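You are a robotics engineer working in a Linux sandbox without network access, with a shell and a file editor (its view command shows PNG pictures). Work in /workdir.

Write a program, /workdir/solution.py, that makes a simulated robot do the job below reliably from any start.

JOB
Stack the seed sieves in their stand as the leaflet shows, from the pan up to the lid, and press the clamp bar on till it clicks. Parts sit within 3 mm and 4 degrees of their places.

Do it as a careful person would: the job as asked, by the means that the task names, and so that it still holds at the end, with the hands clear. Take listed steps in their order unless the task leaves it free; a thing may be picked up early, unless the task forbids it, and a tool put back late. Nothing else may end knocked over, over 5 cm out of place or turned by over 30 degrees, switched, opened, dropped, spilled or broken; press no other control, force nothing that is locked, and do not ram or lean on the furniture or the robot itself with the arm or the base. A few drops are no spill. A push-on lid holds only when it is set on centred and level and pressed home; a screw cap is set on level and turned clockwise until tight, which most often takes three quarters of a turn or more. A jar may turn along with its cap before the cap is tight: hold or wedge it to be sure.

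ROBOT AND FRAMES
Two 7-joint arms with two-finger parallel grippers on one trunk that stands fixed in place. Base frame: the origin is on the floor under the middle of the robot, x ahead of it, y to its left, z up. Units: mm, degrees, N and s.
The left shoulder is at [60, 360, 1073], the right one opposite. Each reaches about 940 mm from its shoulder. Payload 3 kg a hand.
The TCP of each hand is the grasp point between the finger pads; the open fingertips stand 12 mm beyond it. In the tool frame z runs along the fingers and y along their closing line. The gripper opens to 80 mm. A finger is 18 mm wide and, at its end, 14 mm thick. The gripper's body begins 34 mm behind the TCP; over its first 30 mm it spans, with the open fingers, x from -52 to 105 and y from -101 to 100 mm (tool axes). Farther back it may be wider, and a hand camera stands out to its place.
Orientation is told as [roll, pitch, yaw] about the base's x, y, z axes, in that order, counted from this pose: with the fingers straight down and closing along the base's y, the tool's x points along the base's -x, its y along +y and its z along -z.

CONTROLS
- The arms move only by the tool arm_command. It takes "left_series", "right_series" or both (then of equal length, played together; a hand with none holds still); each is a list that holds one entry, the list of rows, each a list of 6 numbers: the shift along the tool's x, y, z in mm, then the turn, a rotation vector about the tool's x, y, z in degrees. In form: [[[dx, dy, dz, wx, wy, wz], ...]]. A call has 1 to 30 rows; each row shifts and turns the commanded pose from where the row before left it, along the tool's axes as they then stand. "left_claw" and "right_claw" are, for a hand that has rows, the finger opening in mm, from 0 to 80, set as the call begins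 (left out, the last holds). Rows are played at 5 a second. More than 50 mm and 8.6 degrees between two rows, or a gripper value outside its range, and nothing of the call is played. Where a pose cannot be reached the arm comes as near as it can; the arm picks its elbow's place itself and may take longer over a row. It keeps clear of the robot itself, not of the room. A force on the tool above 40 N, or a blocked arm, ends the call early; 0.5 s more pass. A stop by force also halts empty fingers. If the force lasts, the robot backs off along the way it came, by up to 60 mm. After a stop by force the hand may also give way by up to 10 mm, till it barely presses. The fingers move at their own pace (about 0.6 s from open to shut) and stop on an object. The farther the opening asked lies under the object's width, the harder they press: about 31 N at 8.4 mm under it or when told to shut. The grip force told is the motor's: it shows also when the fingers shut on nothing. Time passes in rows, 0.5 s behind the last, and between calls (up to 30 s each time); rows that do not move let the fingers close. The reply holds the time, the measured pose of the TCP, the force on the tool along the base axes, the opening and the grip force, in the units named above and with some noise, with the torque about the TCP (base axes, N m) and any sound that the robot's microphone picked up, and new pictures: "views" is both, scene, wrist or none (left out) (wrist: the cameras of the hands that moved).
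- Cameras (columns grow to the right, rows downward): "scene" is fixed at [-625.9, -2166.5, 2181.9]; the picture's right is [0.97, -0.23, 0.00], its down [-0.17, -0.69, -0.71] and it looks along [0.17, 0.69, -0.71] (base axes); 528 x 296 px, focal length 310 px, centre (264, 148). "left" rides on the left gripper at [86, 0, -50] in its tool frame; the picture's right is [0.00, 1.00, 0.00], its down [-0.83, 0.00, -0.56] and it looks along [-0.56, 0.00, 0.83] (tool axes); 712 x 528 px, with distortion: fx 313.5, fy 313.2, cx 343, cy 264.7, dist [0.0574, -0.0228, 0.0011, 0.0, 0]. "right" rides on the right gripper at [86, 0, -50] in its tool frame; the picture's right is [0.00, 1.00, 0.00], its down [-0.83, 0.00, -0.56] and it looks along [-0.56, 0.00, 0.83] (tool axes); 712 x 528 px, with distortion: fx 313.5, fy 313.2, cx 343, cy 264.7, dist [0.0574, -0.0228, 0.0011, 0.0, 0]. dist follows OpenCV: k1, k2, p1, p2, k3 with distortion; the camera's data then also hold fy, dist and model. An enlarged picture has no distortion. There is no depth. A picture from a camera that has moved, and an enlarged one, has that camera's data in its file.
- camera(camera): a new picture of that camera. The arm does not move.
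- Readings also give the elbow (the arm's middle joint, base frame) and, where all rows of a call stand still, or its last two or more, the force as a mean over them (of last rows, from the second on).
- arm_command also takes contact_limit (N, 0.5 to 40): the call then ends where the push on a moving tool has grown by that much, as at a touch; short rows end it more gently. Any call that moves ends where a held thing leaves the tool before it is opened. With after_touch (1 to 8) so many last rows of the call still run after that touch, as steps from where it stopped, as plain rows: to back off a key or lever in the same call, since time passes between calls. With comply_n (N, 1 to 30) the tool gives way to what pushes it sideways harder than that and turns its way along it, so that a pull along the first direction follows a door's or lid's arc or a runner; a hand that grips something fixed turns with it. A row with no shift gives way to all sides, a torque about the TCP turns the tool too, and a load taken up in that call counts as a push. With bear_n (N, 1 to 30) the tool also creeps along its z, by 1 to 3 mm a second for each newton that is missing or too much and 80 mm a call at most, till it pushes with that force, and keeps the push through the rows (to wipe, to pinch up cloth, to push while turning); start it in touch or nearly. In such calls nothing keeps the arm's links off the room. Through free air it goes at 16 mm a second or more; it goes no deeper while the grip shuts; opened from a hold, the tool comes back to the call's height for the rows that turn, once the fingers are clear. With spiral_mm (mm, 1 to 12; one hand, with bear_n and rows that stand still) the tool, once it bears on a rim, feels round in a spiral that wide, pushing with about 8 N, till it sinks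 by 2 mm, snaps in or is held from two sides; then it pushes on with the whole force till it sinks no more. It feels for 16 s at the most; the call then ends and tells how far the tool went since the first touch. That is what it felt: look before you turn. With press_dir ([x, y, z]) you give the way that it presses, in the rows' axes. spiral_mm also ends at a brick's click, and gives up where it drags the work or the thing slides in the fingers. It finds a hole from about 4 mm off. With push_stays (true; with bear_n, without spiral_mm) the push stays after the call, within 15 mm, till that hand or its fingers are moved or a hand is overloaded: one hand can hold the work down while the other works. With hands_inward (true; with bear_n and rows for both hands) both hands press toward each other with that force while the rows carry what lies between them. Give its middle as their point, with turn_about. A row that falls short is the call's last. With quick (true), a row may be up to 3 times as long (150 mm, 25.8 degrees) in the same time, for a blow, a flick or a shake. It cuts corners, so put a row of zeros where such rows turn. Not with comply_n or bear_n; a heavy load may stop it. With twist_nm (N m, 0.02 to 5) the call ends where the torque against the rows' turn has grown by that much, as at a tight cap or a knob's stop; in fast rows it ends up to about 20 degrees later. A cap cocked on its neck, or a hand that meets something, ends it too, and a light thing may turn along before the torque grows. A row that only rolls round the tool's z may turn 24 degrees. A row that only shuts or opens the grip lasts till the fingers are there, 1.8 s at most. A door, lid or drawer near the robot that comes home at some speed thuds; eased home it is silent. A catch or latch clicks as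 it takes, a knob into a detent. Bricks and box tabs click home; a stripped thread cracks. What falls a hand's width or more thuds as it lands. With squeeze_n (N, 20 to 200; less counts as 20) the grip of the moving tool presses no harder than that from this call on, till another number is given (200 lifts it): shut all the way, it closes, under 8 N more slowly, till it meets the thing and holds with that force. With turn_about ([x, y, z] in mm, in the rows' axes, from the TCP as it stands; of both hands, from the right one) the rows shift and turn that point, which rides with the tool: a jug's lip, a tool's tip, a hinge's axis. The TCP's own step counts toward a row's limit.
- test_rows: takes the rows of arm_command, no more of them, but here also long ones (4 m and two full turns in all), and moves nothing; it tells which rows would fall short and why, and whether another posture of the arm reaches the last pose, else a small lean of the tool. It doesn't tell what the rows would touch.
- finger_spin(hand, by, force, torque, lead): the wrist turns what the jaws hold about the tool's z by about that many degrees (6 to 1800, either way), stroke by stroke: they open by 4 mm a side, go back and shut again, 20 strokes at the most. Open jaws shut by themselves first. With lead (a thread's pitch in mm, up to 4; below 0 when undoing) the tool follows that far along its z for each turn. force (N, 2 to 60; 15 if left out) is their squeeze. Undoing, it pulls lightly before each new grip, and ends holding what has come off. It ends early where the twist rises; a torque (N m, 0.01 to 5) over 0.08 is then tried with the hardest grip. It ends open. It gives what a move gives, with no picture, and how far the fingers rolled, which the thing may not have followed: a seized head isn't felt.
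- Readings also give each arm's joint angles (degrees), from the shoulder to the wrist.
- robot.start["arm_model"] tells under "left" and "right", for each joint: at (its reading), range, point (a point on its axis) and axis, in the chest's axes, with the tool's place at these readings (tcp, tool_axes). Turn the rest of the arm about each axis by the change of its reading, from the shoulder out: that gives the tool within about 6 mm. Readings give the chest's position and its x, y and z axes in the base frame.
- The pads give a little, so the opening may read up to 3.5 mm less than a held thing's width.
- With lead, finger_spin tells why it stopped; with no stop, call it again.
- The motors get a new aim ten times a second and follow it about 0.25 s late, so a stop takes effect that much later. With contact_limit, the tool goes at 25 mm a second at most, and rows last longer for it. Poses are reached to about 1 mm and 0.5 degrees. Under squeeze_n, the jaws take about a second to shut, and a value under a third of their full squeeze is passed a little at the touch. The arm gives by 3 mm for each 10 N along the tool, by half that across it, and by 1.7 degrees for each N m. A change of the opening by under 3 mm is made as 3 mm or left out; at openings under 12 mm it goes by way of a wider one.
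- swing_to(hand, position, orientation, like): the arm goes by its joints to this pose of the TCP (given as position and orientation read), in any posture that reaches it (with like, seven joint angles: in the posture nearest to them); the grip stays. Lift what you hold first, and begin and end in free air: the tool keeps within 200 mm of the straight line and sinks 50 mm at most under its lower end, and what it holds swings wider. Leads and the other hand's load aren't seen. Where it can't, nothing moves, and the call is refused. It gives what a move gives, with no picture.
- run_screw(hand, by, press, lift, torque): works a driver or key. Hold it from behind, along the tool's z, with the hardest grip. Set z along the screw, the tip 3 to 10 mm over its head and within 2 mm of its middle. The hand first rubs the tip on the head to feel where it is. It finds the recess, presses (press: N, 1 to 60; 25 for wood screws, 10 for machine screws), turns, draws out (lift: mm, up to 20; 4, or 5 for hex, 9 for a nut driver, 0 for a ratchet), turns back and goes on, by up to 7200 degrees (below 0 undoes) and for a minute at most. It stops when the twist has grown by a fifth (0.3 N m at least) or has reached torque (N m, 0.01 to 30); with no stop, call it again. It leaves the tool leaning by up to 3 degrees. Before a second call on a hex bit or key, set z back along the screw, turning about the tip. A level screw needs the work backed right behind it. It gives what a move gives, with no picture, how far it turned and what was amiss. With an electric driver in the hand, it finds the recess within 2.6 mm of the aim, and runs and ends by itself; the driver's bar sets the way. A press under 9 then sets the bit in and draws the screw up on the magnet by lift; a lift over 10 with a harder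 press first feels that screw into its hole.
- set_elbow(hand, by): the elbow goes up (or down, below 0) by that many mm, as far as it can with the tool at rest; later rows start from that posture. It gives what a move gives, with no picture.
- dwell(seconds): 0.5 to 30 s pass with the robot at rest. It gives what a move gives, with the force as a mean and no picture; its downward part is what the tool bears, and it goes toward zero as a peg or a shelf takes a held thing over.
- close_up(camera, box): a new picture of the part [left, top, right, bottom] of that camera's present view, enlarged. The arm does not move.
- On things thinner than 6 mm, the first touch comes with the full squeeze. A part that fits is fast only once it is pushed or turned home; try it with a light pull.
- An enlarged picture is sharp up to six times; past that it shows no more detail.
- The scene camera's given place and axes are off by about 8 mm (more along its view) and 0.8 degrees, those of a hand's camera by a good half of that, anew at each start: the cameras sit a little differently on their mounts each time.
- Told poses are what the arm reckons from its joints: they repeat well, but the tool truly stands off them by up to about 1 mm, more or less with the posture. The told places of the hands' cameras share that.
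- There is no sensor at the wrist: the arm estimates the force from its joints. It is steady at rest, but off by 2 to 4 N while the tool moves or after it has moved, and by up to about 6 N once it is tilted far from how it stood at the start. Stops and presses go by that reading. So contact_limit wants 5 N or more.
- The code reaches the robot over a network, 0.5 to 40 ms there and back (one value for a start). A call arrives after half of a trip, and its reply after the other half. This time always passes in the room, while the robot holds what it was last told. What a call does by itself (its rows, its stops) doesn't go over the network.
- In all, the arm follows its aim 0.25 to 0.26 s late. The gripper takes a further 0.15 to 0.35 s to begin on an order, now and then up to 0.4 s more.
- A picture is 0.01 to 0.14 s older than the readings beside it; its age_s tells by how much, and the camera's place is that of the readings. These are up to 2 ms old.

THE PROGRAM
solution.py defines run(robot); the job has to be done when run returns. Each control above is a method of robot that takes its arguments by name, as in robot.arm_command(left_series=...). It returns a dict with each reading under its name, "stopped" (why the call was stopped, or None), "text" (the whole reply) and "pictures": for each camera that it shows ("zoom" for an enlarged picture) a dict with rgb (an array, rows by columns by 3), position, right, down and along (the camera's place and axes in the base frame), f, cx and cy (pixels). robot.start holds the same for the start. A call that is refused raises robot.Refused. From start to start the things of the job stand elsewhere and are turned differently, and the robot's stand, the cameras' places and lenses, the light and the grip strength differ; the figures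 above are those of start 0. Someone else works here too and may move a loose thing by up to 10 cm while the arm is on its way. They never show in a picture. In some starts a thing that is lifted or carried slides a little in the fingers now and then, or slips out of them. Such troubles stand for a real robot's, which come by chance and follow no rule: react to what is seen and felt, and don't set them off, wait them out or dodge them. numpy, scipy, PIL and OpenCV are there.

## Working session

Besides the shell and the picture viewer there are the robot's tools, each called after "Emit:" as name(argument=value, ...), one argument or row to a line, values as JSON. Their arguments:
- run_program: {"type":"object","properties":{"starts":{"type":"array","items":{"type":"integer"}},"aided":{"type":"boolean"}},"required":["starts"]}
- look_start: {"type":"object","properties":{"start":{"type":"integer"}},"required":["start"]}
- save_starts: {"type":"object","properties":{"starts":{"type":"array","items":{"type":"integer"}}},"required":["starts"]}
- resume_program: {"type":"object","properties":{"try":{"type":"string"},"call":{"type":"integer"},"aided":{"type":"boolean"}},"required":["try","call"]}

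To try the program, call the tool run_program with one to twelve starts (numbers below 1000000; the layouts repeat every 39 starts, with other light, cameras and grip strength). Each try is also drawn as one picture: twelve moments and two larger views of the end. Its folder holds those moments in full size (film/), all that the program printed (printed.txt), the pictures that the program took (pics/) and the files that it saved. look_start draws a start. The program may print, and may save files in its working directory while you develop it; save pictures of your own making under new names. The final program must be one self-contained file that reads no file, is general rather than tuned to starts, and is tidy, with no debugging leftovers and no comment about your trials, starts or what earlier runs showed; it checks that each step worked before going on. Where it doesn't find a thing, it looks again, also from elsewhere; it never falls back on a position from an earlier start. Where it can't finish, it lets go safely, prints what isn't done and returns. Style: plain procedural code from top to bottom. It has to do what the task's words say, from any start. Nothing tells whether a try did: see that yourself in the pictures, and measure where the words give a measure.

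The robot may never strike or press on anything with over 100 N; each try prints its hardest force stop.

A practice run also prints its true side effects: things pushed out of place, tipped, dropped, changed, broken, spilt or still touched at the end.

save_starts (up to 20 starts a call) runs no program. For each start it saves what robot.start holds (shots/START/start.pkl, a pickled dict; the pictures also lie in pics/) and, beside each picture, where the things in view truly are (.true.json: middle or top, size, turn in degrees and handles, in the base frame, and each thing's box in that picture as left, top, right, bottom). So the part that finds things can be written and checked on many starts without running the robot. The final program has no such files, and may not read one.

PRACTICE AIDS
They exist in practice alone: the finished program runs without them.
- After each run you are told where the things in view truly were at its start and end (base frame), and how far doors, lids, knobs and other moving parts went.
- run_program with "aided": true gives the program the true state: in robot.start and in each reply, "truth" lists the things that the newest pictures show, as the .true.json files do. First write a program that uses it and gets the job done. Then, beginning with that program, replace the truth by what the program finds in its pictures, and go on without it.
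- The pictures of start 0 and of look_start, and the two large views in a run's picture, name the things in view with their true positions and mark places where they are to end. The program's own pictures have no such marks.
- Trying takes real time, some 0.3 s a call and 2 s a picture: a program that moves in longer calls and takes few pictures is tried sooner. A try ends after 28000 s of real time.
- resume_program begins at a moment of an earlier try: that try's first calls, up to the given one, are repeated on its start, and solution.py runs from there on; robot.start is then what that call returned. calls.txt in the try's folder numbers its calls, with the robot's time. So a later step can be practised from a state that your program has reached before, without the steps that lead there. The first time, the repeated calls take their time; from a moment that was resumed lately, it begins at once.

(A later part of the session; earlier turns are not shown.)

```bash
cd /workdir; ls; ls dev src; wc -l src/*; cat src/a_head.py; cat src/d_plan.py
```

```text
dev
pics
runs
shots
solution.py
src
start0
view
dev:
base.py
build.sh
col.py
data.py
debug.py
ed.py
elbows.py
exp_tip.py
handm.py
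hook_drop.py
hook_label.py
hook_tip.py
judge.py
layouts.py
layouts.txt
logm.py
mont.py
reach.py
t1.py
t_any.py
t_bar.py
t_barmap.py
t_bias.py
t_bundle.py
t_cal.py
t_close.py
t_edge.py
t_faces.py
t_fall.py
t_false.py
t_false2.py
t_far.py
t_held.py
t_lab.py
t_lab2.py
t_lab3.py
t_lab4.py
t_labchange.py
t_label.py
t_label2.py
t_leaf.py
t_lens.py
t_lid.py
t_lid2.py
t_map.py
t_pick.py
t_plan.py
t_plan2.py
t_plate.py
t_replay.py
t_search.py
t_show.py
t_slide.py
t_slips.py
t_survey.py
t_tip.py
t_yaw.py

src:
a_head.py
b_vision.py
c_fit.py
d_plan.py
e_act.py
  146 src/a_head.py
  141 src/b_vision.py
  251 src/c_fit.py
  332 src/d_plan.py
  524 src/e_act.py
 1394 total
"""Stack the seed sieves in their stand and press the clamp bar on.

The hand cameras survey the table. Then each part in turn is looked at closely, gripped, lined up over the stack,
lowered till it touches, and looked at again. A part that is awkwardly placed is first moved to an open spot, and
one that has fallen over is set upright. After any trouble the table is surveyed anew.

Lengths are in mm, angles in degrees. A pose is a position and a matrix whose columns are its axes.
The stance of a hand is its position, yaw and pitch.
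The place of a thing is the middle of its underside and its yaw; if it is not level, also its axes.
"""
import heapq
from itertools import product, takewhile

import cv2
import numpy as np
from scipy.ndimage import uniform_filter1d
from scipy.spatial.transform import Rotation

# The parts, in the leaflet's order. The sieves' labels all face one long side of the stand.
SIEVES = ["blue", "green", "yellow", "orange", "red"]
STACK = ["pan"] + SIEVES + ["lid"]
PARTS = STACK + ["bar"]
HUES = {"blue": 137, "green": -140, "yellow": -81, "orange": -58, "red": -7}
TABLE = 740.0
RADIUS, HEIGHT, SPIGOT, PITCH, PLAY = 29.0, 27.0, 6.0, 21.0, 2.0
LABEL_ARC = 52
DRUMS = {name: [(24.3, 0.0, SPIGOT), (RADIUS, SPIGOT, HEIGHT)] for name in ["pan"] + SIEVES}  # radius, bottom, top
DRUMS["lid"] = [(24.3, 0.0, SPIGOT), (RADIUS, SPIGOT, 9.0), (9.2, 9.0, 25.5)]
BAR = (148.0, 22.0, 12.0)
BASE = (160.0, 96.0, 14.0)
POST_OFFSET, POST_HEIGHT = 60.0, 183.0
LEAFLET = (420.0, 193.0, 265.0)

# How each thing is gripped: the TCP's height over its underside, its width there, and the opening to pass it.
GRIPS = {name: (24.0, 57.5, 72.0) for name in ["pan"] + SIEVES}
GRIPS.update(lid=(25.0, 19.0, 45.0), bar=(14.0, 21.5, 45.0))

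# The robot. The left hand is made of boxes in the tool frame (middle, half size, rounding); the right is mirrored.
SIDE, OTHER = {"left": 1, "right": -1}, {"left": "right", "right": "left"}
UP = np.array([0.0, 0.0, 1.0])
FINGERS_DOWN = np.diag([-1.0, 1.0, -1.0])
HAND = np.array([(0, 0, -73, 8, 91, 39, 12), (0, 0, -100, 0, 20, 12, 32), (-41, 0, -64, 11, 16, 18, 0),
                 (92, 0, -67, 18, 12, 17, 0), (57, 0, -88, 28, 5, 12, 0), (0, 0, -150, 0, 0, 38, 44),
                 (0, 45, -134, 23, 20, 21, 10), (0, 70, -128, 23, 12, 15, 10), (0, -70, -121, 1, 25, 10, 6)], float)
UPPER_ARM, FOREARM, WRIST_BACK, WRIST_OFFSET = 326.5, 392.7, 207.0, 88.0
UPPER_ARM_KINK, FOREARM_KINK = 14.6, 12.1
SWIVELS, ELBOW_OUT = (0.0, 30.0), 440.0

# How the robot goes about the job.
PITCHES = sorted(np.arange(-30.0, 56.0, 5.0), key=abs)
LEAST_ROOM, AMPLE_ROOM = 4.0, 14.0
MOVES_EACH = 18  # moves spent on one part before giving up
MOVED = 9.0  # a thing that is seen this far from its place has been moved
TRANSIT, CRUISE, LOOK_HEIGHT = 985.0, 1040.0, 66.0
PARK = np.array([540.0, 350.0, 1300.0])
OUTLOOKS = [((420, 100, 1130), -10, 22), ((600, 170, 1100), -100, 12), ((740, 80, 1090), -190, 22)]
MORE_OUTLOOKS = [((760, 20, 1060), -120, 30), ((520, -60, 1100), -150, 20), ((380, 60, 1100), -60, 25)]

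# The map of the table.
CELL = 3.0
GRID = np.stack(np.meshgrid(np.arange(120, 1250, CELL), np.arange(-720, 560, CELL)), -1)


# ---------------------------------------------------------------- geometry

def wrap(angle):
    return (angle + 180.0) % 360.0 - 180.0


def unit(vector):
    return vector / np.linalg.norm(vector)


def heading(angle):
    a = np.radians(angle)
    return np.stack([np.cos(a), np.sin(a), np.zeros_like(a)], -1)


def bearing(vector):
    return np.degrees(np.arctan2(vector[..., 1], vector[..., 0]))


def cross(a, b):
    return np.array([a[1] * b[2] - a[2] * b[1], a[2] * b[0] - a[0] * b[2], a[0] * b[1] - a[1] * b[0]])


def angle_about(axis, start, end):
    return np.degrees(np.arctan2(axis @ cross(start, end), start @ end))


def turned(vector):
    """The rotation matrix of a rotation vector."""
    return cv2.Rodrigues(np.radians(vector))[0]


def ramp(value, zero, one):
    return np.clip((value - zero) / (one - zero), 0.0, 1.0)


def tool_axes(yaw, pitch=0.0):
    """With no pitch the fingers point down and the camera looks towards yaw. Pitch lifts the camera."""
    return turned(UP * yaw) @ turned([0.0, pitch, 0.0]) @ FINGERS_DOWN


def level_pitch(up):
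    """The hand's pitch at which a direction in the tool frame points up."""
    return np.degrees(np.arctan2(up[0], -up[2]))


def tool_pose(reading, hand):
    axes = Rotation.from_euler("xyz", reading[hand + "_orientation"], degrees=True).as_matrix()
    return np.array(reading[hand + "_position"], float), axes @ FINGERS_DOWN


def is_level(axes, within=7.0):
    return axes[2, 2] > np.cos(np.radians(within))


def axes_of(place):
    return place["axes"] if "axes" in place else turned(UP * (place["yaw"] or 0))


def rims(drum):
    return np.concatenate([heading(np.arange(0.0, 360.0, 6.0)) * drum[0] + UP * z for z in drum[1:]])


def hull_points(name):
    """Points on the rims of a round part, or the corners of the bar, in its own frame."""
    if name == "bar":
        return np.array(list(product((0.5, -0.5), (0.5, -0.5), (0.0, 1.0)))) * BAR
    return np.concatenate([rims(drum) for drum in DRUMS[name]])


def waist(name):
    """The middle of a part's widest portion, in its own frame."""
    return UP * {"lid": SPIGOT, "bar": BAR[2] / 2}.get(name, (SPIGOT + HEIGHT) / 2)


def resting(name, spot, axes):
    """The middle of a part's underside when it touches the table with these axes, its waist over a spot."""
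    return np.append((spot - axes @ waist(name))[:2], TABLE - np.min(hull_points(name) @ axes[2]))


def finger_boxes(opening):
    return np.array([(0, side * (opening / 2 + out), z, *half, 0) for side in (1, -1)
                     for out, z, half in ((7.25, 1, (9, 7.25, 11)), (13.5, -22, (11, 13.5, 12)))])

# ---------------------------------------------------------------- planning

def shoulder(hand):
    return np.array([60.0, 360.0 * SIDE[hand], 1073.0])


def wrist_turn(hand, position, yaw):
    """How far the last joint stands from the middle of its range."""
    return wrap(yaw - bearing(position - shoulder(hand)) + 45 * SIDE[hand])


def seat_of(job, name):
    """Where the middle of a part's underside belongs."""
    height = 167.0 if name == "bar" else BASE[2] + PITCH * STACK.index(name)
    return job["places"]["stand"]["centre"] + UP * height


def obstacles(job, but=None):
    """Points on everything that stands on the table or in the stand."""
    def block(size, z, step):
        x, y = np.meshgrid(*[np.linspace(-side / 2, side / 2, int(side / step) + 2) for side in size[:2]])
        return np.column_stack([x.ravel(), y.ravel(), np.full(x.size, z)])

    ring, cloud = heading(np.arange(0.0, 360.0, 45.0)), [np.zeros((1, 3))]
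    stacked = {name: {"centre": seat_of(job, name), "yaw": None} for name in job["seated"]}
    for name, place in {**job["places"], **stacked}.items():
        if name == "stand":
            points = [ring * (6 if z < 170 else 4) + [x, 0, z]
                      for x in (POST_OFFSET, -POST_OFFSET) for z in np.arange(POST_HEIGHT, 20, -16)]
            points.append(block(BASE, BASE[2], 10))
        elif name == "leaflet":
            points = [block((LEAFLET[0] + 12, 0), z, 10) + [0, side * (3 + LEAFLET[1] / 2 * (1 - z / LEAFLET[2])), 0]
                      for side in (1, -1) for z in np.linspace(0, LEAFLET[2], 16)]
        elif name == "bar":
            points = [block(BAR, BAR[2], 10)]
        else:
            points = [hull_points(name)[::3]]
            points = points if "axes" in place else [points[0][points[0][:, 2] > SPIGOT]]
        if name != but:
            cloud.append(place["centre"] + np.concatenate(points) @ axes_of(place).T)
    return np.unique(np.concatenate(cloud), axis=0)


def arm_shape(hand, position, axes, swivel):
    """Knuckle, wrist, elbow, the forearm's direction and the axes of the elbow's and the wrist's hinges.

    The elbow stands up, turned inward by swivel.
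    """
    root, along_tool = shoulder(hand), axes[:, 2]
    knuckle = position - WRIST_BACK * along_tool
    forward = unit(knuckle - root)
    for _ in range(5 if swivel or along_tool[2] > -0.999 else 1):
        wrist_hinge = unit(cross(forward, along_tool))
        wrist = knuckle - WRIST_OFFSET * cross(along_tool, wrist_hinge)
        span, along = np.linalg.norm(wrist - root), unit(wrist - root)
        elbow_hinge = turned(SIDE[hand] * swivel * along) @ unit(cross(UP, along))
        bend = np.degrees(np.arccos(min(1.0, (FOREARM ** 2 + span ** 2 - UPPER_ARM ** 2) / (2 * FOREARM * span))))
        forward = turned((bend + FOREARM_KINK) * elbow_hinge) @ along
    return knuckle, wrist, wrist - FOREARM * turned(bend * elbow_hinge) @ along, forward, elbow_hinge, wrist_hinge


def posture(hand, position, axes, swivel):
    """The seven joint angles for a pose."""
    _, wrist, elbow, forward, elbow_hinge, wrist_hinge = arm_shape(hand, position, axes, swivel)
    side, upper = SIDE[hand], turned(-UPPER_ARM_KINK * elbow_hinge) @ unit(elbow - shoulder(hand))
    ahead = unit(upper * [1, 1, 0]) * np.sign(upper[:2] @ (wrist - shoulder(hand))[:2])
    shoulder_hinge = cross(UP, ahead)
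    return [-side * bearing(ahead), angle_about(shoulder_hinge, UP, upper),
            side * angle_about(upper, elbow_hinge, shoulder_hinge), angle_about(elbow_hinge, upper, forward),
            side * angle_about(forward, wrist_hinge, elbow_hinge), angle_about(wrist_hinge, forward, axes[:, 2]),
            wrap(side * angle_about(axes[:, 2], axes[:, 1], wrist_hinge) + 45) - 45]


def arm_room(hand, position, axes, swivel, cloud):
    """The clearance of wrist, forearm and elbow, taken as rods. Nearness to the arm's limits counts likewise."""
    knuckle, wrist, elbow, forward, elbow_hinge, wrist_hinge = arm_shape(hand, position, axes, swivel)
    spans = [np.linalg.norm(wrist + UP * lift - shoulder(hand)) for lift in (0.0, TRANSIT - position[2])]
    high_wrist, high_elbow = wrist, elbow
    if spans[0] < 450:
        high_wrist, high_elbow = arm_shape(hand, np.append(position[:2], CRUISE), axes, swivel)[1:3]
    spare = min(ELBOW_OUT - abs(high_elbow[1]), UPPER_ARM + FOREARM - max(spans), spans[0] - 270,
                np.linalg.norm((high_wrist - shoulder(hand))[:2]) - 195,
                np.linalg.norm((knuckle - shoulder(OTHER[hand]))[:2]) - 260,
                150 - abs(angle_about(forward, wrist_hinge, elbow_hinge)),
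                152 - abs(wrap(SIDE[hand] * angle_about(axes[:, 2], axes[:, 1], wrist_hinge) + 45)))
    if spare < 0:
        return spare - 100
    inward = -SIDE[hand] * wrist_hinge
    rods = [(knuckle, wrist, 51), (wrist - 10 * inward, wrist + 80 * inward, 50), (wrist, wrist - 384 * forward, 54),
            (wrist + 80 * inward, wrist + 20 * inward - 220 * forward, 48),
            (elbow - 50 * elbow_hinge, elbow + 50 * elbow_hinge, 56)]
    least, tall = LEAST_ROOM + spare, cloud[cloud[:, 2] > wrist[2] - 130]
    for start, end, radius in rods:
        line = end - start
        nearest = start + np.clip((tall - start) @ line / (line @ line), 0, 1)[:, None] * line
        gap = np.min(np.linalg.norm(tall - nearest, axis=1), initial=min(start[2], end[2]) - TABLE)
        least = min(least, gap - radius)
    return least


def hand_room(hand, position, axes, opening, cloud):
    """The clearance of the hand, up to what is ample."""
    boxes = np.vstack([HAND, finger_boxes(opening)])
    local = (cloud - position) @ axes * [1, SIDE[hand], 1]
    local = local[np.all(np.abs(local - [29, 0, -88]) < np.array([81, 103, 100]) + AMPLE_ROOM, axis=1)]
    out = np.abs(local[:, None] - boxes[:, :3]) - boxes[:, 3:6]
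    flat = np.linalg.norm(np.maximum(out[..., :2], 0), axis=-1) + np.minimum(out[..., :2].max(-1), 0) - boxes[:, 6]
    gaps = np.hypot(np.maximum(flat, 0), np.maximum(out[..., 2], 0)) + np.minimum(np.maximum(flat, out[..., 2]), 0)
    lowest = position[2] + HAND[:, :3] @ axes[2] - HAND[:, 3:6] @ np.abs(axes[2]) - HAND[:, 6] * abs(axes[2, 0])
    return min(np.min(gaps, initial=AMPLE_ROOM), lowest.min() - TABLE)


def room(hand, position, yaw, pitch, opening, cloud):
    """The clearance of hand and arm in a stance; far below 0 if the arm cannot take it."""
    axes = tool_axes(yaw, pitch)
    least, arm = hand_room(hand, position, axes, opening, cloud), -100.0
    for swivel in SWIVELS if least > -LEAST_ROOM else ():
        arm = max(arm, arm_room(hand, position, axes, swivel, cloud))
        if arm >= least or 500 < np.linalg.norm(position - shoulder(hand)) < 880:
            break
    return min(least, arm)


def grip_on(name, place):
    """A lid that is not level is taken by its rim, like the pan."""
    return GRIPS["pan" if name == "lid" and "axes" in place else name]


def grip_point(name, centre, yaw, pitch):
    """A leaning hand grips a little higher and, to reach farther, short of a round part's middle."""
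    short = 0.0 if name in ("lid", "bar") else np.clip(pitch / 2.5, -14, 14)
    return centre + UP * (GRIPS[name][0] + min(abs(pitch), 35) / 10) + heading(yaw) * short


def grip_room(name, hand, centre, yaw, pitch, cloud):
    return room(hand, grip_point(name, centre, yaw, pitch), yaw, pitch, GRIPS[name][2], cloud)


def ways_in(job, name):
    """The most upright ways for a hand to bring a part to its seat: (room, hand, yaw, pitch).

    A sieve is held so that the hand's camera sees its label.
    """
    stand = job["places"]["stand"]
    yaws = stand["yaw"] + np.arange(0.0, 360.0, 180.0 if name == "bar" else 3.0)
    if name in SIEVES:
        yaws = yaws[np.abs(wrap(yaws + 180 - stand["yaw"] - job["front"])) < 62]
    cloud = obstacles(job, but=name)
    for pitch in (0.0, 10.0, 20.0, 30.0):
        ways = [(grip_room(name, hand, seat_of(job, name), yaw, pitch, cloud), hand, yaw, pitch)
                for hand in SIDE for yaw in yaws]
        ways = [way for way in ways if way[0] >= LEAST_ROOM]
        if ways:
            return ways
    return []


def direct_plan(job, name, place, ways, cloud, least):
    """The roomiest way to take a part from a place straight to its seat, or None."""
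    plans = []
    for hand, pitch in {(way[1], way[3]) for way in ways}:
        own = sorted((way for way in ways if way[1] == hand), reverse=True)
        if name in SIEVES:
            turn = place["label"] - job["places"]["stand"]["yaw"] - job["front"]
            pairs = [(way, way[2] + turn) for way in own]
        else:
            yaws = place["yaw"] + np.array([0.0, 180.0]) if name == "bar" else np.arange(0.0, 360.0, 10.0)
            pairs = [(min(own, key=lambda way: abs(wrap(way[2] - yaw)) / 90 - way[0]), yaw) for yaw in yaws]
        for way, yaw in pairs:
            free = grip_room(name, hand, place["centre"], yaw, pitch, cloud)
            merit = min(free, way[0]) + (free + way[0]) / 10 + (hand == job["hand"]) - abs(wrap(way[2] - yaw)) / 400
            if free >= least:
                plans.append({"merit": merit, "hand": hand, "yaw": yaw, "pitch": pitch,
                              "point": grip_point(name, place["centre"], yaw, pitch), "put": way[2]})
    return max(plans, key=lambda plan: plan["merit"], default=None)


def open_spots(job, name, cloud):
    """Spots of bare table before the robot with room for a part; first those far from things and the table's edges."""
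    free = cv2.distanceTransform((job["bare"] > 0.6).astype(np.uint8), cv2.DIST_L2, 5) * CELL
    usable = (free > 40) & (np.abs(GRID[..., 1]) < PARK[1]) & np.all((GRID - GRID[0, 0]) % 30 == 0, axis=-1)
    spots = np.column_stack([GRID[usable], np.full(usable.sum(), TABLE)])
    free, from_edge = free[usable], inland(job["bare"])[usable]
    gap = np.array([np.hypot(*(cloud - spot)[:, :2].T).min() for spot in spots])
    reach = np.max([np.hypot(*(spots - shoulder(hand))[:, :2].T) for hand in SIDE], axis=0)
    merit = np.minimum(gap, 120) + np.minimum(free, 60) + 0.6 * np.minimum(from_edge, 160) - np.maximum(reach, 700) / 5
    return [spots[k] for k in np.argsort(-merit) if min(gap[k], free[k] + 10) > (90 if name == "bar" else 50)]


def moved_place(place, centre, turn):
    moved = {"centre": centre.copy(), "yaw": None if place["yaw"] is None else place["yaw"] + turn}
    if "label" in place:
        moved.update(label=place["label"] + turn, marks=np.roll(place["marks"], round(turn)))
    return moved


def takes(job, name, place, cloud, least, pitches=PITCHES):
    """All grips on a part, upright ones first: (merit, hand, yaw, pitch, centre). The bar may be taken off-centre."""
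    yaws, centres = np.arange(0.0, 360.0, 4.0), [place["centre"]]
    if name == "bar":
        yaws = place["yaw"] + np.array([0.0, 180.0])
        centres += [place["centre"] + heading(place["yaw"]) * x for x in (20, -20, 40, -40, 60, -60)]
    for pitch, hand, yaw, centre in product(pitches, SIDE, yaws, centres):
        free = grip_room(name, hand, centre, yaw, pitch, cloud)
        if free >= least:
            awkward = max(pitch, -2 * pitch) / 6 + np.linalg.norm(centre - place["centre"]) / 20
            handy = (hand == job["hand"]) / 2 + heading(yaw) @ unit(shoulder(hand) - centre) / 4
            yield free - awkward + handy, hand, yaw, pitch, centre


def hemmed_in(job, name):
    """Whether a part can be taken now, but no longer when those before it are on the stack."""
    then = dict(job, seated=PARTS[:PARTS.index(name)])
    later, now = [any(takes(job, name, job["places"][name], obstacles(state, but=name), 1.0)) for state in (then, job)]
    return now and not later


def staging_plan(job, name, place, ways, cloud, least):
    """A way to move a part to an open spot from which it can go straight to its seat, or None."""
    found = max(takes(job, name, place, cloud, least), key=lambda take: take[0], default=None)
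    if found is None:
        return None
    _, hand, take, pitch, centre = found
    plans, ways = [], sorted(ways, reverse=True)[:12]
    for spot in open_spots(job, name, cloud)[:150]:
        for turn in np.arange(-160.0, 161.0, 20.0) if abs(pitch) < 12 else np.arange(-40.0, 41.0, 20.0):
            gripped = spot + turned(UP * turn) @ (centre - place["centre"])
            free = grip_room(name, hand, gripped, take + turn, pitch, cloud)
            after = free > 9 and direct_plan(job, name, moved_place(place, spot, turn), ways, cloud, 9)
            if after:
                merit = after["merit"] + free / 3 - abs(turn) / 100 - len(plans) / 20
                plans.append({"merit": merit, "hand": hand, "yaw": take, "pitch": pitch,
                              "point": grip_point(name, centre, take, pitch), "put": take + turn, "spot": spot})
        if len(plans) > 12:
            break
    return max(plans, key=lambda plan: plan["merit"], default=None)


def righting_plan(job, name, place, cloud, least):
    """A way to take a tilted part by its waist, turn it towards upright and lay it on an open spot, or None."""
    middle, opening, grips = place["centre"] + place["axes"] @ waist(name), grip_on(name, place)[2], []
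    for hand, yaw, pitch in product(SIDE, np.arange(0.0, 360.0, 4.0), PITCHES):
        tool = tool_axes(yaw, pitch)
        own = tool.T @ place["axes"]
        point = np.maximum(middle - 5 * tool[:, 2], [-np.inf, -np.inf, TABLE + (15 if name == "bar" else 23)])
        askew = abs(own[1, 0 if name == "bar" else 2])
        if askew > (0.1 if least > LEAST_ROOM else 0.4):
            continue
        free = room(hand, point, yaw, pitch, opening, cloud)
        if free >= least:
            lean = np.clip(level_pitch(own[:, 2]), min(PITCHES), max(PITCHES))
            merit = free - abs(level_pitch(own[:, 2]) - lean) / 3 - (abs(pitch) + abs(lean)) / 8 - 50 * askew
            grips.append((merit, hand, yaw, pitch, point, lean))
    spots = open_spots(job, name, cloud)[:40]
    for _, hand, yaw, pitch, point, lean in sorted(grips, key=lambda grip: -grip[0])[:20]:
        for turn, spot in product((0, 30, -30, 60, -60, 90, -90), spots):
            put = bearing(shoulder(hand) - spot) + turn
            carried = tool_axes(put, lean) @ tool_axes(yaw, pitch).T
            rest = resting(name, spot, carried @ place["axes"]) + carried @ (point - place["centre"])
            if room(hand, rest + UP * 2, put, lean, opening, cloud) > 2 * LEAST_ROOM and rest[2] > TABLE + 14:
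                return {"hand": hand, "yaw": yaw, "pitch": pitch, "point": point, "rest": (rest, put, lean)}
    return None


def push_point(face, way, yaw, pitch):
    """Where the TCP stands when the shut fingertips, just above the table, touch the middle of a face."""
    corners = np.array([(x, y, 12) for x in (9, -9) for y in (14, -14)]) @ tool_axes(yaw, pitch).T
    leading = np.average(corners, axis=0, weights=np.exp(2 * corners @ way))
    return face - leading * [1, 1, 0] + UP * (3.5 - corners[:, 2].min())


def shove_plan(job, place, cloud, least):
    """The first push on the shortest way to slide the bar to where a hand can take it, or None."""
    from_edge, low = inland(job["bare"]), cloud[cloud[:, 2] < TABLE + 30]
    steps = 10 * heading(place["yaw"] + np.arange(0.0, 360.0, 90.0))
    yaws = place["yaw"] + np.arange(0.0, 360.0, 15.0 if least > LEAST_ROOM else 5.0)
    pushers = [[{"hand": hand, "yaw": yaw, "pitch": pitch,
                 "point": push_point(steps[k - 1] * aside / 10 - step * BAR[k % 2] / 20, step / 10, yaw, pitch)}
                for aside, pitch, hand, yaw in product((0.0, 6.0, -6.0), (0.0, 12.0, 24.0), SIDE, yaws)]
               for k, step in enumerate(steps)]

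    def leeway(centre):
        out = np.abs((low - centre) @ turned(UP * place["yaw"]))[:, :2] - np.array(BAR[:2]) / 2
        column, row = ((centre[:2] - GRID[0, 0]) / CELL).astype(int)
        return min(out.max(1).min(), from_edge[row, column] - 35)

    def push_room(pusher, centre):
        return room(pusher["hand"], centre + pusher["point"], pusher["yaw"], pusher["pitch"], 0.0, cloud)

    queue, seen = [(0, [])], set()
    while queue and queue[0][0] < 50:
        cost, path = heapq.heappop(queue)
        centre = place["centre"] + steps[path].sum(0)
        if tuple(centre.round()) in seen or leeway(centre) < min(5, leeway(place["centre"])):
            continue
        if path and not any(min(push_room(pusher, centre), push_room(pusher, centre - 2 * steps[path[-1]])) >= least
                            for pusher in pushers[path[-1]]):
            continue
        seen.add(tuple(centre.round()))
        if path and any(takes(job, "bar", dict(place, centre=centre), cloud, 3 * LEAST_ROOM, (0.0, 20.0, 35.0))):
            break
        for k in range(4):
            heapq.heappush(queue, (cost + 1 + 6 * (path[-1:] != [k]), path + [k]))
    else:
        return None
    step, count = steps[path[0]], min(10, len(list(takewhile(lambda k: k == path[0], path))))
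    kept = np.minimum.accumulate([[push_room(pusher, place["centre"] + step * k) for pusher in pushers[path[0]]]
                                  for k in range(-1, count + 1)])
    kept = kept[kept.max(1) >= least]
    pusher = pushers[path[0]][np.argmax(kept[-1])]
    touch = place["centre"] + pusher["point"]
    return dict(pusher, point=touch - 0.8 * step, end=touch + step * (len(kept) - 2))


def plan_for(job, name):
    """The next move for a part, with a wide margin if there is a way, else with a narrow one.

    A plan tells the hand and its stance at the part, and then where a push ends ("end"), where a tilted part is
    laid down ("rest"), or the hand's yaw ("put") at an open spot ("spot") or else at the seat.
    """
    place, ways, cloud = job["places"][name], ways_in(job, name), obstacles(job, but=name)
    for least in (2 * LEAST_ROOM, LEAST_ROOM, 1.0, -2.0) if ways else ():
        if "axes" in place:
            plan = righting_plan(job, name, place, cloud, least)
        else:
            plan = (name == PARTS[len(job["seated"])] and direct_plan(job, name, place, ways, cloud, least)
                    or staging_plan(job, name, place, ways, cloud, least)
                    or name == "bar" and shove_plan(job, place, cloud, least))
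        if plan:
            return dict(plan, opening=0.0 if "end" in plan else grip_on(name, place)[2])
    raise RuntimeError("no hand can get at it")
```

```bash
cd /workdir; cat src/e_act.py
```

```text
# ---------------------------------------------------------------- moving

def stance(job, hand):
    """Position, yaw and pitch of a hand."""
    position, axes = tool_pose(job["now"], hand)
    yaw = bearing(axes[:, 1]) - 90
    return position, yaw, np.degrees(np.arcsin(-axes[:, 2] @ heading(yaw)))


def rows_to(job, hand, goal, step):
    """Rows along a straight line to a stance; the wrist turns the way round that its range allows."""
    first, last = [np.array([*position, wrist_turn(hand, position, yaw), pitch])
                   for position, yaw, pitch in (stance(job, hand), goal)]
    for count in range(int(np.linalg.norm((last - first)[:3]) / step) + 1, 1000):
        poses = [tool_pose(job["now"], hand)]
        poses += [(at[:3], tool_axes(at[3] - wrist_turn(hand, at[:3], 0.0), at[4]))
                  for at in np.linspace(first, last, count + 1)[1:]]
        rows = np.array([[*(end - start) @ axes, *Rotation.from_matrix(axes.T @ after).as_rotvec(degrees=True)]
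                         for (start, axes), (end, after) in zip(poses, poses[1:])])
        if np.linalg.norm(rows[:, 3:], axis=1).max() < 8.3:
            return rows.tolist()


def heed(job, reply):
    """Keep a reply, and tell whether the move was stopped. Raises RuntimeError if the held part is gone."""
    job["now"] = reply
    job["clicked"] |= "snap" in str(reply.get("heard"))
    if job["held"] and reply[job["hand"] + "_gripper_width"] < GRIPS[job["held"]["name"]][1] - 8:
        job["held"] = None
        raise RuntimeError("it slipped out of the fingers")
    return bool(reply["stopped"])


def move(job, hand, position, yaw, pitch, step=25.0, **options):
    """Go along a straight line to a stance, and tell whether the move was stopped."""
    rows = rows_to(job, hand, (position, yaw, pitch), step)
    return any(heed(job, job["robot"].arm_command(**{hand + "_series": [rows[first:first + 30]]}, **options))
               for first in range(0, len(rows), 30))


def set_jaws(job, hand, opening):
    if abs(job["now"][hand + "_gripper_width"] - opening) > 2:
        heed(job, job["robot"].arm_command(**{hand + "_series": [[[0.0] * 6]], hand + "_claw": opening}))
    return job["now"][hand + "_gripper_width"]


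def settle(job, hand, position, yaw, pitch, within=0.7, **options):
    """Go to a stance that is close by, and make up for what the arm falls short."""
    for _ in range(4):
        at, now_yaw, now_pitch = stance(job, hand)
        if max(np.linalg.norm(at - position), abs(wrap(now_yaw - yaw)), abs(now_pitch - pitch)) < within:
            return
        move(job, hand, position, yaw, pitch, step=15.0, **options)
    if np.linalg.norm(stance(job, hand)[0] - position) > within + 3:
        raise RuntimeError("the hand did not get there")


def feel_to(job, hand, position, yaw, pitch):
    """Go among the things on the table, slowly, so that an unexpected touch stops the hand."""
    for limit in (9.0, 12.0):
        if not move(job, hand, position, yaw, pitch, step=45.0, contact_limit=limit):
            return
    raise RuntimeError("something is in the hand's way")


def rise(job, hand, height):
    position, yaw, pitch = stance(job, hand)
    if position[2] < height - 10:
        move(job, hand, np.append(position[:2], height), yaw, pitch)


def swing(job, hand, position, yaw, pitch, swivel=0.0):
    """Go high over the table to a stance, or as far out towards it as is easy, ending with the elbow up.

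    If the robot finds no way, the hand first goes upright at a middling reach, and then along a straight line.
    """
    rise(job, hand, CRUISE)
    axes = tool_axes(yaw, pitch)
    out = (position - WRIST_BACK * axes[:, 2] - shoulder(hand)) * [1, 1, 0]
    position = position - out + unit(out) * min(np.linalg.norm(out), 740.0)
    easy = np.append((shoulder(hand) + unit(out) * 560)[:2], position[2])
    order = {"hand": hand, "position": position.tolist(), "orientation": [0.0, float(pitch), float(wrap(yaw))],
             "like": np.array(posture(hand, position, axes, swivel)).tolist()}
    for detour in ([(easy, *stance(job, hand)[1:]), (easy, yaw, 0.0)], [(position, yaw, pitch)], []):
        try:
            reply = job["robot"].swing_to(**order)
        except job["robot"].Refused:
            reply = None
        if heed(job, reply) if reply else any(move(job, hand, *goal) for goal in detour):
            raise RuntimeError("something is in the arm's way")
        if reply:
            return


def park(job, hand):
    spot = PARK * [1, SIDE[hand], 1]
    if np.linalg.norm(stance(job, hand)[0] - spot) > 20:
        swing(job, hand, spot, -90.0 * SIDE[hand], 0.0)


def change_to(job, hand):
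    """Work with one hand, and keep the other out of its way."""
    park(job, OTHER[hand])
    job["hand"] = hand


def travel(job, hand, position, yaw, pitch):
    """Go over everything on the table to a stance above a position."""
    change_to(job, hand)
    at, now_yaw, now_pitch = stance(job, hand)
    if max(np.linalg.norm((at - position)[:2]), abs(wrap(now_yaw - yaw)), abs(now_pitch - pitch)) > 4:
        rooms = [arm_room(hand, position, tool_axes(yaw, pitch), swivel, obstacles(job)) for swivel in SWIVELS]
        swivel = SWIVELS[np.argmax(np.minimum(rooms, 2 * LEAST_ROOM))]
        swing(job, hand, np.append(position[:2], CRUISE), yaw, pitch, swivel)
        settle(job, hand, np.append(position[:2], TRANSIT), yaw, pitch, within=2.0)


# ---------------------------------------------------------------- looking

def look(job, hand):
    return make_view({**job["now"], **job["robot"].camera(camera=hand)}, hand, job["mounts"][hand])


def note_label(place, marks):
    place["marks"] = place.get("marks", 0) / 4 + marks
    place["label"] = label_of(place["marks"])


def survey(job):
    """Find the stand, the leaflet and the parts that are still to be stacked.

    If one is missing, more places are looked from. If it stays so, or lies on the stand, its place is doubtful.
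    """
    loose = [name for name in PARTS if name not in job["seated"]]
    views = []
    for outlooks in (OUTLOOKS, MORE_OUTLOOKS):
        for hand in sorted(SIDE, key=lambda hand: hand != job["hand"]):
            change_to(job, hand)
            for (x, y, z), yaw, pitch in outlooks:
                swing(job, hand, np.array([x, y * SIDE[hand], z], float), yaw * SIDE[hand], pitch)
                set_jaws(job, hand, 80.0)
                views.append(look(job, hand))
        if not job["sights"]:
            locate(job, views, STACK, 12)
        places, sights = locate(job, views, loose + ["stand"], 5)
        if not any("doubtful" in place for place in places.values()):
            break
    job["sights"] += sights
    if "doubtful" in places["stand"]:
        raise RuntimeError("the stand is not to be seen")
    for name in loose:
        if np.linalg.norm(places[name]["centre"] - places["stand"]["centre"]) < 2 * RADIUS:
            places[name]["doubtful"] = True
        if name in SIEVES:
            note_label(places[name], sum(wall_marks(view, name, places[name]["centre"], np.eye(3)) for view in views))
    job.update(places=places, bare=bare_table(views), surveyed=True)


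def refine(job, view, name, slack):
    """Correct the place of a level part, and the camera's mount, by a close view."""
    place = job["places"][name]
    fitted, quality = fit_upright(view, name, place, slack)
    if quality < 0.4 or np.linalg.norm((fitted["centre"] - place["centre"])[:2]) > MOVED:
        raise RuntimeError("it is not where it was")
    job["sights"].append(sight_of(view, place, fitted))
    adjust(job["mounts"], job["sights"])
    fitted = fit_upright(view, name, fitted, 3)[0]
    place = dict(place, centre=np.append(fitted["centre"][:2], place["centre"][2]), yaw=fitted["yaw"])
    job["places"][name] = place
    if name in SIEVES:
        note_label(place, wall_marks(view, name, fitted["centre"], np.eye(3)))


def inspect(job, hand, name):
    """Look down on a loose part and find how it lies, since it may have been moved or have fallen."""
    place, cloud = job["places"][name], obstacles(job, but=name) - UP * TABLE
    views = place.get("views", [])[-2:] + [look(job, hand)]
    under = (np.hypot(*(cloud - place["centre"])[:, :2].T) < RADIUS + 5) & (cloud[:, 2] < 30)
    centre, axes, merit = fit_any_way(views, name, place, np.max(cloud[under, 2], initial=0))
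    if merit < 0.45:
        raise RuntimeError("it is not where it was")
    found = {"centre": centre, "yaw": bearing(axes[:, 0]) if name == "bar" else None}
    if not is_level(axes):
        job["places"][name] = dict(found, axes=axes, views=views)
        return
    if centre[2] < TABLE + 7:
        centre[2] = TABLE
    if "axes" in place or np.linalg.norm(centre - place["centre"]) > MOVED:
        job["places"][name] = found
    refine(job, views[-1], name, 8)


def look_at_held(job, hand):
    """Measure how the part sits in the fingers, where it may have slid. Gives the view, with that part blanked out."""
    view, held = look(job, hand), job["held"]
    name, (position, tool) = held["name"], tool_pose(job["now"], hand)
    slack = [1.5, 1.5, 2, 0, 2 if name in SIEVES else 0.5, 0]
    fits = [fit(view, name, position + tool @ (held["centre"] + UP * slide), tool @ held["axes"], slack)
            for slide in (0, 4, 8, 12, -4)]
    centre, axes, quality = fits[np.argmax([found[2] - 0.02 * k for k, found in enumerate(fits)])]
    held["seen"] = quality > 0.35
    if held["seen"]:
        held.update(centre=(centre - position) @ tool, axes=tool.T @ axes)
        if name in SIEVES:
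            note_label(held, wall_marks(view, name, centre, axes))
    blank_out(view, name, position + tool @ held["centre"], tool @ held["axes"])
    return view


def check_stand(job, view):
    """Make sure that the stand is where it was, and let the view add to what is known of it."""
    stand = job["places"]["stand"]
    fitted, quality = fit_upright(view, "base" if job["seated"] else "stand", stand, 6)
    if quality < 0.4 or np.linalg.norm((fitted["centre"] - stand["centre"])[:2]) > MOVED:
        raise RuntimeError("the stand is not where it was")
    job["sights"].append(sight_of(view, stand, fitted))
    adjust(job["mounts"], job["sights"])


def seat_in(job, view, name):
    """A part's seat on the stand's axis, as a view shows it. The distance is taken mainly from the table's height."""
    seat = seat_of(job, name)
    fitted, quality = fit_upright(view, "base" if job["seated"] else "stand", job["places"]["stand"], 4)
    ray = fitted["centre"] - camera_pose(view)[0]
    foot = fitted["centre"] + 0.7 * ray * (TABLE - fitted["centre"][2]) / ray[2]
    return np.append(foot[:2], seat[2]) if quality > 0.5 else seat


def aim_for(job, view, name):
    """Where to seat a part: in the one below, and as near to the stand's axis as the play between them allows."""
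    seat = seat_in(job, view, name)
    if name in SIEVES[1:] + ["lid"]:
        fitted, quality = fit_upright(view, job["seated"][-1], {"centre": seat - UP * PITCH, "yaw": None}, 3)
        off = (fitted["centre"] - seat) * [1, 1, 0]
        if quality > 0.55:
            seat += off * ramp(PLAY / np.linalg.norm(off), 1.0, 0.0)
    return seat


def look_at_stack(job, hand, name):
    """Find a part that lies on the stack. Gives its place, or None, and whether that is right."""
    view, stand = look(job, hand), job["places"]["stand"]
    seat, level = seat_in(job, view, name), axes_of(stand)
    centre, axes, quality = fit(view, "footed pan" if name == "pan" else name, seat, level, [3, 3, 3, 3, 3, 0])
    for way in heading(np.arange(0.0, 360.0, 60.0)) if quality < 0.7 else ():
        *cocked, its_quality = fit(view, name, seat + UP * 4, turned(8 * way) @ level, [4, 4, 4, 8, 8, 0])
        if its_quality - 0.1 > quality:
            (centre, axes), quality = cocked, its_quality - 0.1
    if quality < (0.35 if name == "bar" else 0.55):
        return None, False
    place = {"centre": centre, "yaw": stand["yaw"] if name == "bar" else None}
    leeway = job["moves"].count(name) / 5
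    right = np.linalg.norm((centre - seat)[:2]) < 2.5 + leeway and centre[2] - seat[2] < 3 and is_level(axes, 4.0)
    if name in SIEVES:
        note_label(place, np.roll(wall_marks(view, name, centre, axes), round(stand["yaw"])))
        right &= abs(wrap(place["label"] - stand["yaw"] - job["front"])) < 1.7 + leeway
    elif name == "lid":
        beyond = heading(bearing(seat - camera_pose(view)[0]) + np.arange(-60.0, 61.0, 3.0))
        covered = seat + UP * SPIGOT + beyond[:, None] * np.arange(15.0, RADIUS + 1)[:, None]
        sieve_shows = sample(view["maps"][SIEVES[-1]], project(view, covered))
        if sieve_shows.mean() > 0.7:
            return None, False
        right &= sieve_shows.max(1).mean() < 0.1
    elif name == "bar":
        right = job["clicked"]
    return place, right


# ---------------------------------------------------------------- handling

def hover(job, hand, point, yaw, pitch, opening):
    """Bring the open hand to where it looks down on a point."""
    travel(job, hand, point, yaw, pitch)
    set_jaws(job, hand, opening)
    feel_to(job, hand, point + UP * LOOK_HEIGHT, yaw, pitch)


def standoff(job, plan):
    """How much higher than usual the hand has to hover to keep clear of tall things."""
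    above, axes, cloud = plan["point"] + UP * LOOK_HEIGHT, tool_axes(plan["yaw"], plan["pitch"]), obstacles(job)
    lifts = np.arange(0.0, TRANSIT - above[2], 10.0)
    clear = [hand_room(plan["hand"], above + UP * lift, axes, plan["opening"], cloud) > LEAST_ROOM for lift in lifts]
    return next((lift for k, lift in enumerate(lifts) if all(clear[k:])), TRANSIT - above[2])


def reach_down(job, plan):
    hand, point, yaw, pitch = plan["hand"], plan["point"], plan["yaw"], plan["pitch"]
    travel(job, hand, point, yaw, pitch)
    set_jaws(job, hand, plan["opening"])
    feel_to(job, hand, point + UP * 25, yaw, pitch)
    settle(job, hand, point + UP * 25, yaw, pitch, within=1.2)
    feel_to(job, hand, point, yaw, pitch)


def approach(job, name):
    """Bring the fingers to a loose part, planning anew until a close look bears the plan out.

    Gives the plan, or None if the last look shows that the label is not where the plan has it.
    """
    plan = None
    for _ in range(5):
        last, plan = plan, plan_for(job, name)
        same_hand = last and last["hand"] == plan["hand"]
        if same_hand and abs(wrap(last["yaw"] - plan["yaw"])) + abs(last["pitch"] - plan["pitch"]) < 20:
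            break
        lift = standoff(job, plan) if "doubtful" in job["places"][name] else 0.0
        hover(job, plan["hand"], plan["point"] + UP * lift, plan["yaw"], plan["pitch"], plan["opening"])
        inspect(job, plan["hand"], name)
    reach_down(job, plan)
    planned = job["places"][name]
    if "put" in plan:
        refine(job, look(job, plan["hand"]), name, 4)
    if "label" in planned and abs(wrap(job["places"][name]["label"] - planned["label"])) > 10:
        return None
    return plan


def shove(job, plan):
    """Slide a part over the table with the shut fingertips."""
    hand, yaw, pitch = plan["hand"], plan["yaw"], plan["pitch"]
    move(job, hand, plan["end"], yaw, pitch, contact_limit=14.0)
    move(job, hand, stance(job, hand)[0] - 4 * unit(plan["end"] - plan["point"]), yaw, pitch)


def grip(job, hand, name):
    """Close the fingers on a part that lies between them."""
    place = job["places"].pop(name)
    _, width, opening = grip_on(name, place)
    if abs(set_jaws(job, hand, 0.0) - width) > 4:
        set_jaws(job, hand, opening)
        raise RuntimeError("the fingers did not close on it")
    (position, tool), yaw = tool_pose(job["now"], hand), stance(job, hand)[1]
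    job["held"] = {"name": name, "centre": (place["centre"] - position) @ tool * [1, 0, 1],
                   "axes": tool.T @ turned(UP * yaw), "from": stance(job, hand), "opening": opening}
    if "marks" in place:
        note_label(job["held"], np.roll(place["marks"], -round(yaw)))


def level_stance(held, centre, yaw):
    """The stance in which the held part is level, with its underside at centre."""
    pitch = level_pitch(held["axes"][:, 2])
    return centre - tool_axes(yaw, pitch) @ held["centre"], yaw, pitch


def touch_down(job, hand, position, yaw, pitch):
    """Lower the held part till it rests. Gives how far above the position the hand then stands."""
    for _ in range(2):
        move(job, hand, position - UP * 4, yaw, pitch, step=1.5, contact_limit=6.0)
        left = stance(job, hand)[0][2] - position[2]
        if left < 2 or job["now"][hand + "_ft_force"][2] > 4:
            break
    return left


def let_go(job, hand):
    opening, job["held"] = job["held"]["opening"], None
    set_jaws(job, hand, opening)
    rise(job, hand, stance(job, hand)[0][2] + LOOK_HEIGHT)


def set_down(job, hand, position, yaw, pitch):
    """Carry the held part to a stance at which it rests, and let go of it."""
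    travel(job, hand, position, yaw, pitch)
    move(job, hand, position + UP * 18, yaw, pitch, step=45.0, contact_limit=9.0)
    touch_down(job, hand, position, yaw, pitch)
    let_go(job, hand)


def line_up(job, hand, name, gap):
    """Hold the part level at a gap over its seat, going by views that show both. Gives the seat and the yaw."""
    held, stand = job["held"], job["places"]["stand"]
    seat, yaw = seat_of(job, name), stance(job, hand)[1]
    feel_to(job, hand, *level_stance(held, seat + UP * (gap + 8), yaw))
    for _ in range(3):
        seat = aim_for(job, look_at_held(job, hand), name)
        if not held["seen"]:
            raise RuntimeError("it has shifted in the fingers")
        if name in SIEVES:
            yaw = stand["yaw"] + job["front"] - held["label"]
        elif name == "bar":
            yaw += wrap(2 * (stand["yaw"] - yaw)) / 2
        if room(hand, *level_stance(held, seat, yaw), GRIPS[name][2], obstacles(job, but=name)) < -1:
            raise RuntimeError("the hand has no room to seat it")
        goal, (position, now_yaw, now_pitch) = level_stance(held, seat + UP * gap, yaw), stance(job, hand)
        settle(job, hand, *goal, contact_limit=9.0)
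        turn = max(abs(wrap(now_yaw - yaw)), abs(now_pitch - goal[2]))
        if np.linalg.norm((goal[0] - position)[:2]) < 2.5 and turn < 5:
            break
    return seat, yaw


def nest(job, hand, name):
    """Lower the held part into the one below; if it will not go in, that one is to be looked at again."""
    for shift in (0.0, 2.0, -2.0):
        seat, yaw = line_up(job, hand, name, SPIGOT + 4)
        if touch_down(job, hand, *level_stance(job["held"], seat + heading(yaw) * shift, yaw)) < SPIGOT / 2:
            return
    del job["seated"][-1:]
    raise RuntimeError("it does not go in")


def clamp(job, hand):
    """Lower the bar on to the pins and press it until it clicks."""
    for shift in (0.0, 1.0, -1.0):
        seat, yaw = line_up(job, hand, "bar", 21)
        if touch_down(job, hand, *level_stance(job["held"], seat + heading(yaw) * shift + UP * 4, yaw)) < 8:
            position, yaw, pitch = stance(job, hand)
            move(job, hand, position - UP * 22, yaw, pitch, step=0.8, contact_limit=32.0)
        if job["clicked"]:
            job["seated"].append("bar")
            return
    raise RuntimeError("it does not click")


def carry_out(job, name, plan):
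    """With the fingers at a part: push it, set it upright, move it to an open spot, or seat it."""
    hand = plan["hand"]
    job["surveyed"] = "put" in plan
    if "end" in plan:
        shove(job, plan)
        return
    grip(job, hand, name)
    held = job["held"]
    if "rest" in plan:
        set_down(job, hand, *plan["rest"])
    elif "spot" in plan:
        set_down(job, hand, *level_stance(held, plan["spot"], plan["put"]))
        job["places"][name] = {"centre": plan["spot"].copy(), "yaw": plan["put"] if name == "bar" else None}
        if name in SIEVES:
            note_label(job["places"][name], np.roll(held["marks"], round(plan["put"])))
    else:
        travel(job, hand, *level_stance(held, seat_of(job, name), plan["put"]))
        check_stand(job, look_at_held(job, hand))
        if name == "bar":
            clamp(job, hand)
        else:
            nest(job, hand, name)
        let_go(job, hand)


def review(job, name):
    """Tell whether a part lies on top of the stack. If so, it counts as seated, or else its place is noted."""
    hand = job["hand"]
    if np.linalg.norm(stance(job, hand)[0] - seat_of(job, name) - UP * (GRIPS[name][0] + LOOK_HEIGHT)) > 25:
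        ways = ways_in(job, name)
        if not ways:
            raise RuntimeError("no hand can get at its seat")
        _, hand, yaw, pitch = max(ways)
        hover(job, hand, grip_point(name, seat_of(job, name), yaw, pitch), yaw, pitch, GRIPS[name][2])
    place, right = look_at_stack(job, hand, name)
    if right:
        job["seated"].append(name)
        job["places"].pop(name, None)
    elif place:
        job["places"][name] = place
    return place is not None


def choose_front(job):
    """The long side of the stand to which most labels can be turned in one go."""
    def merit(front):
        trial, total = dict(job, front=front), 0
        for name in set(SIEVES) & set(job["places"]):
            ways, cloud = ways_in(trial, name), obstacles(job, but=name)
            total += 5 * bool(ways) + bool(direct_plan(trial, name, job["places"][name], ways, cloud, 2 * LEAST_ROOM))
        return total

    return max((90.0, -90.0), key=merit)


def next_move(job):
    """Do the next thing that the part in turn needs, unless a later one has to be moved clear of the stack first.

    A part that has not surely been found on the table, or that takes many moves, is first looked for on the stack.
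    """
    if not job["surveyed"]:
        survey(job)
    job["front"] = job["front"] or choose_front(job)
    found = [name for name in PARTS if name in job["places"] and "doubtful" not in job["places"][name]
             and job["moves"].count(name) <= MOVES_EACH / 3]
    name = job["moves"][-1] = next((name for name in found if hemmed_in(job, name)), job["moves"][-1])
    if name in found or not review(job, name):
        if name not in job["places"]:
            raise RuntimeError("it is not to be seen")
        plan = approach(job, name)
        if plan:
            carry_out(job, name, plan)
    elif name not in job["seated"]:
        plan = plan_for(job, name)
        reach_down(job, plan)
        carry_out(job, name, plan)


def clear_hands(job):
    if job["held"]:
        set_down(job, job["hand"], *job["held"]["from"])
    for hand in sorted(SIDE, key=lambda hand: hand != job["hand"]):
        park(job, hand)


def run(robot):
    job = {"robot": robot, "now": robot.start, "hand": "left", "held": None,
           "seated": [], "clicked": False, "front": None, "moves": [],
           "places": {}, "surveyed": False, "mounts": {hand: np.zeros(6) for hand in SIDE}, "sights": []}
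    for hand in SIDE:
        rise(job, hand, CRUISE + 60)
    while len(job["seated"]) < len(PARTS) and job["moves"].count(PARTS[len(job["seated"])]) < MOVES_EACH:
        job["moves"].append(PARTS[len(job["seated"])])
        try:
            if job["held"]:
                set_down(job, job["hand"], *job["held"]["from"])
            next_move(job)
        except (RuntimeError, robot.Refused) as trouble:
            print(f"{job['moves'][-1]}: {trouble}")
            job["surveyed"] = False
    for _ in range(3):
        try:
            clear_hands(job)
            break
        except (RuntimeError, robot.Refused) as trouble:
            print(f"clearing the hands: {trouble}")
    left = PARTS[len(job["seated"]):]
    print("Not in place: " + ", ".join(left) if left else "The sieves are stacked and the bar has clicked home.")
```

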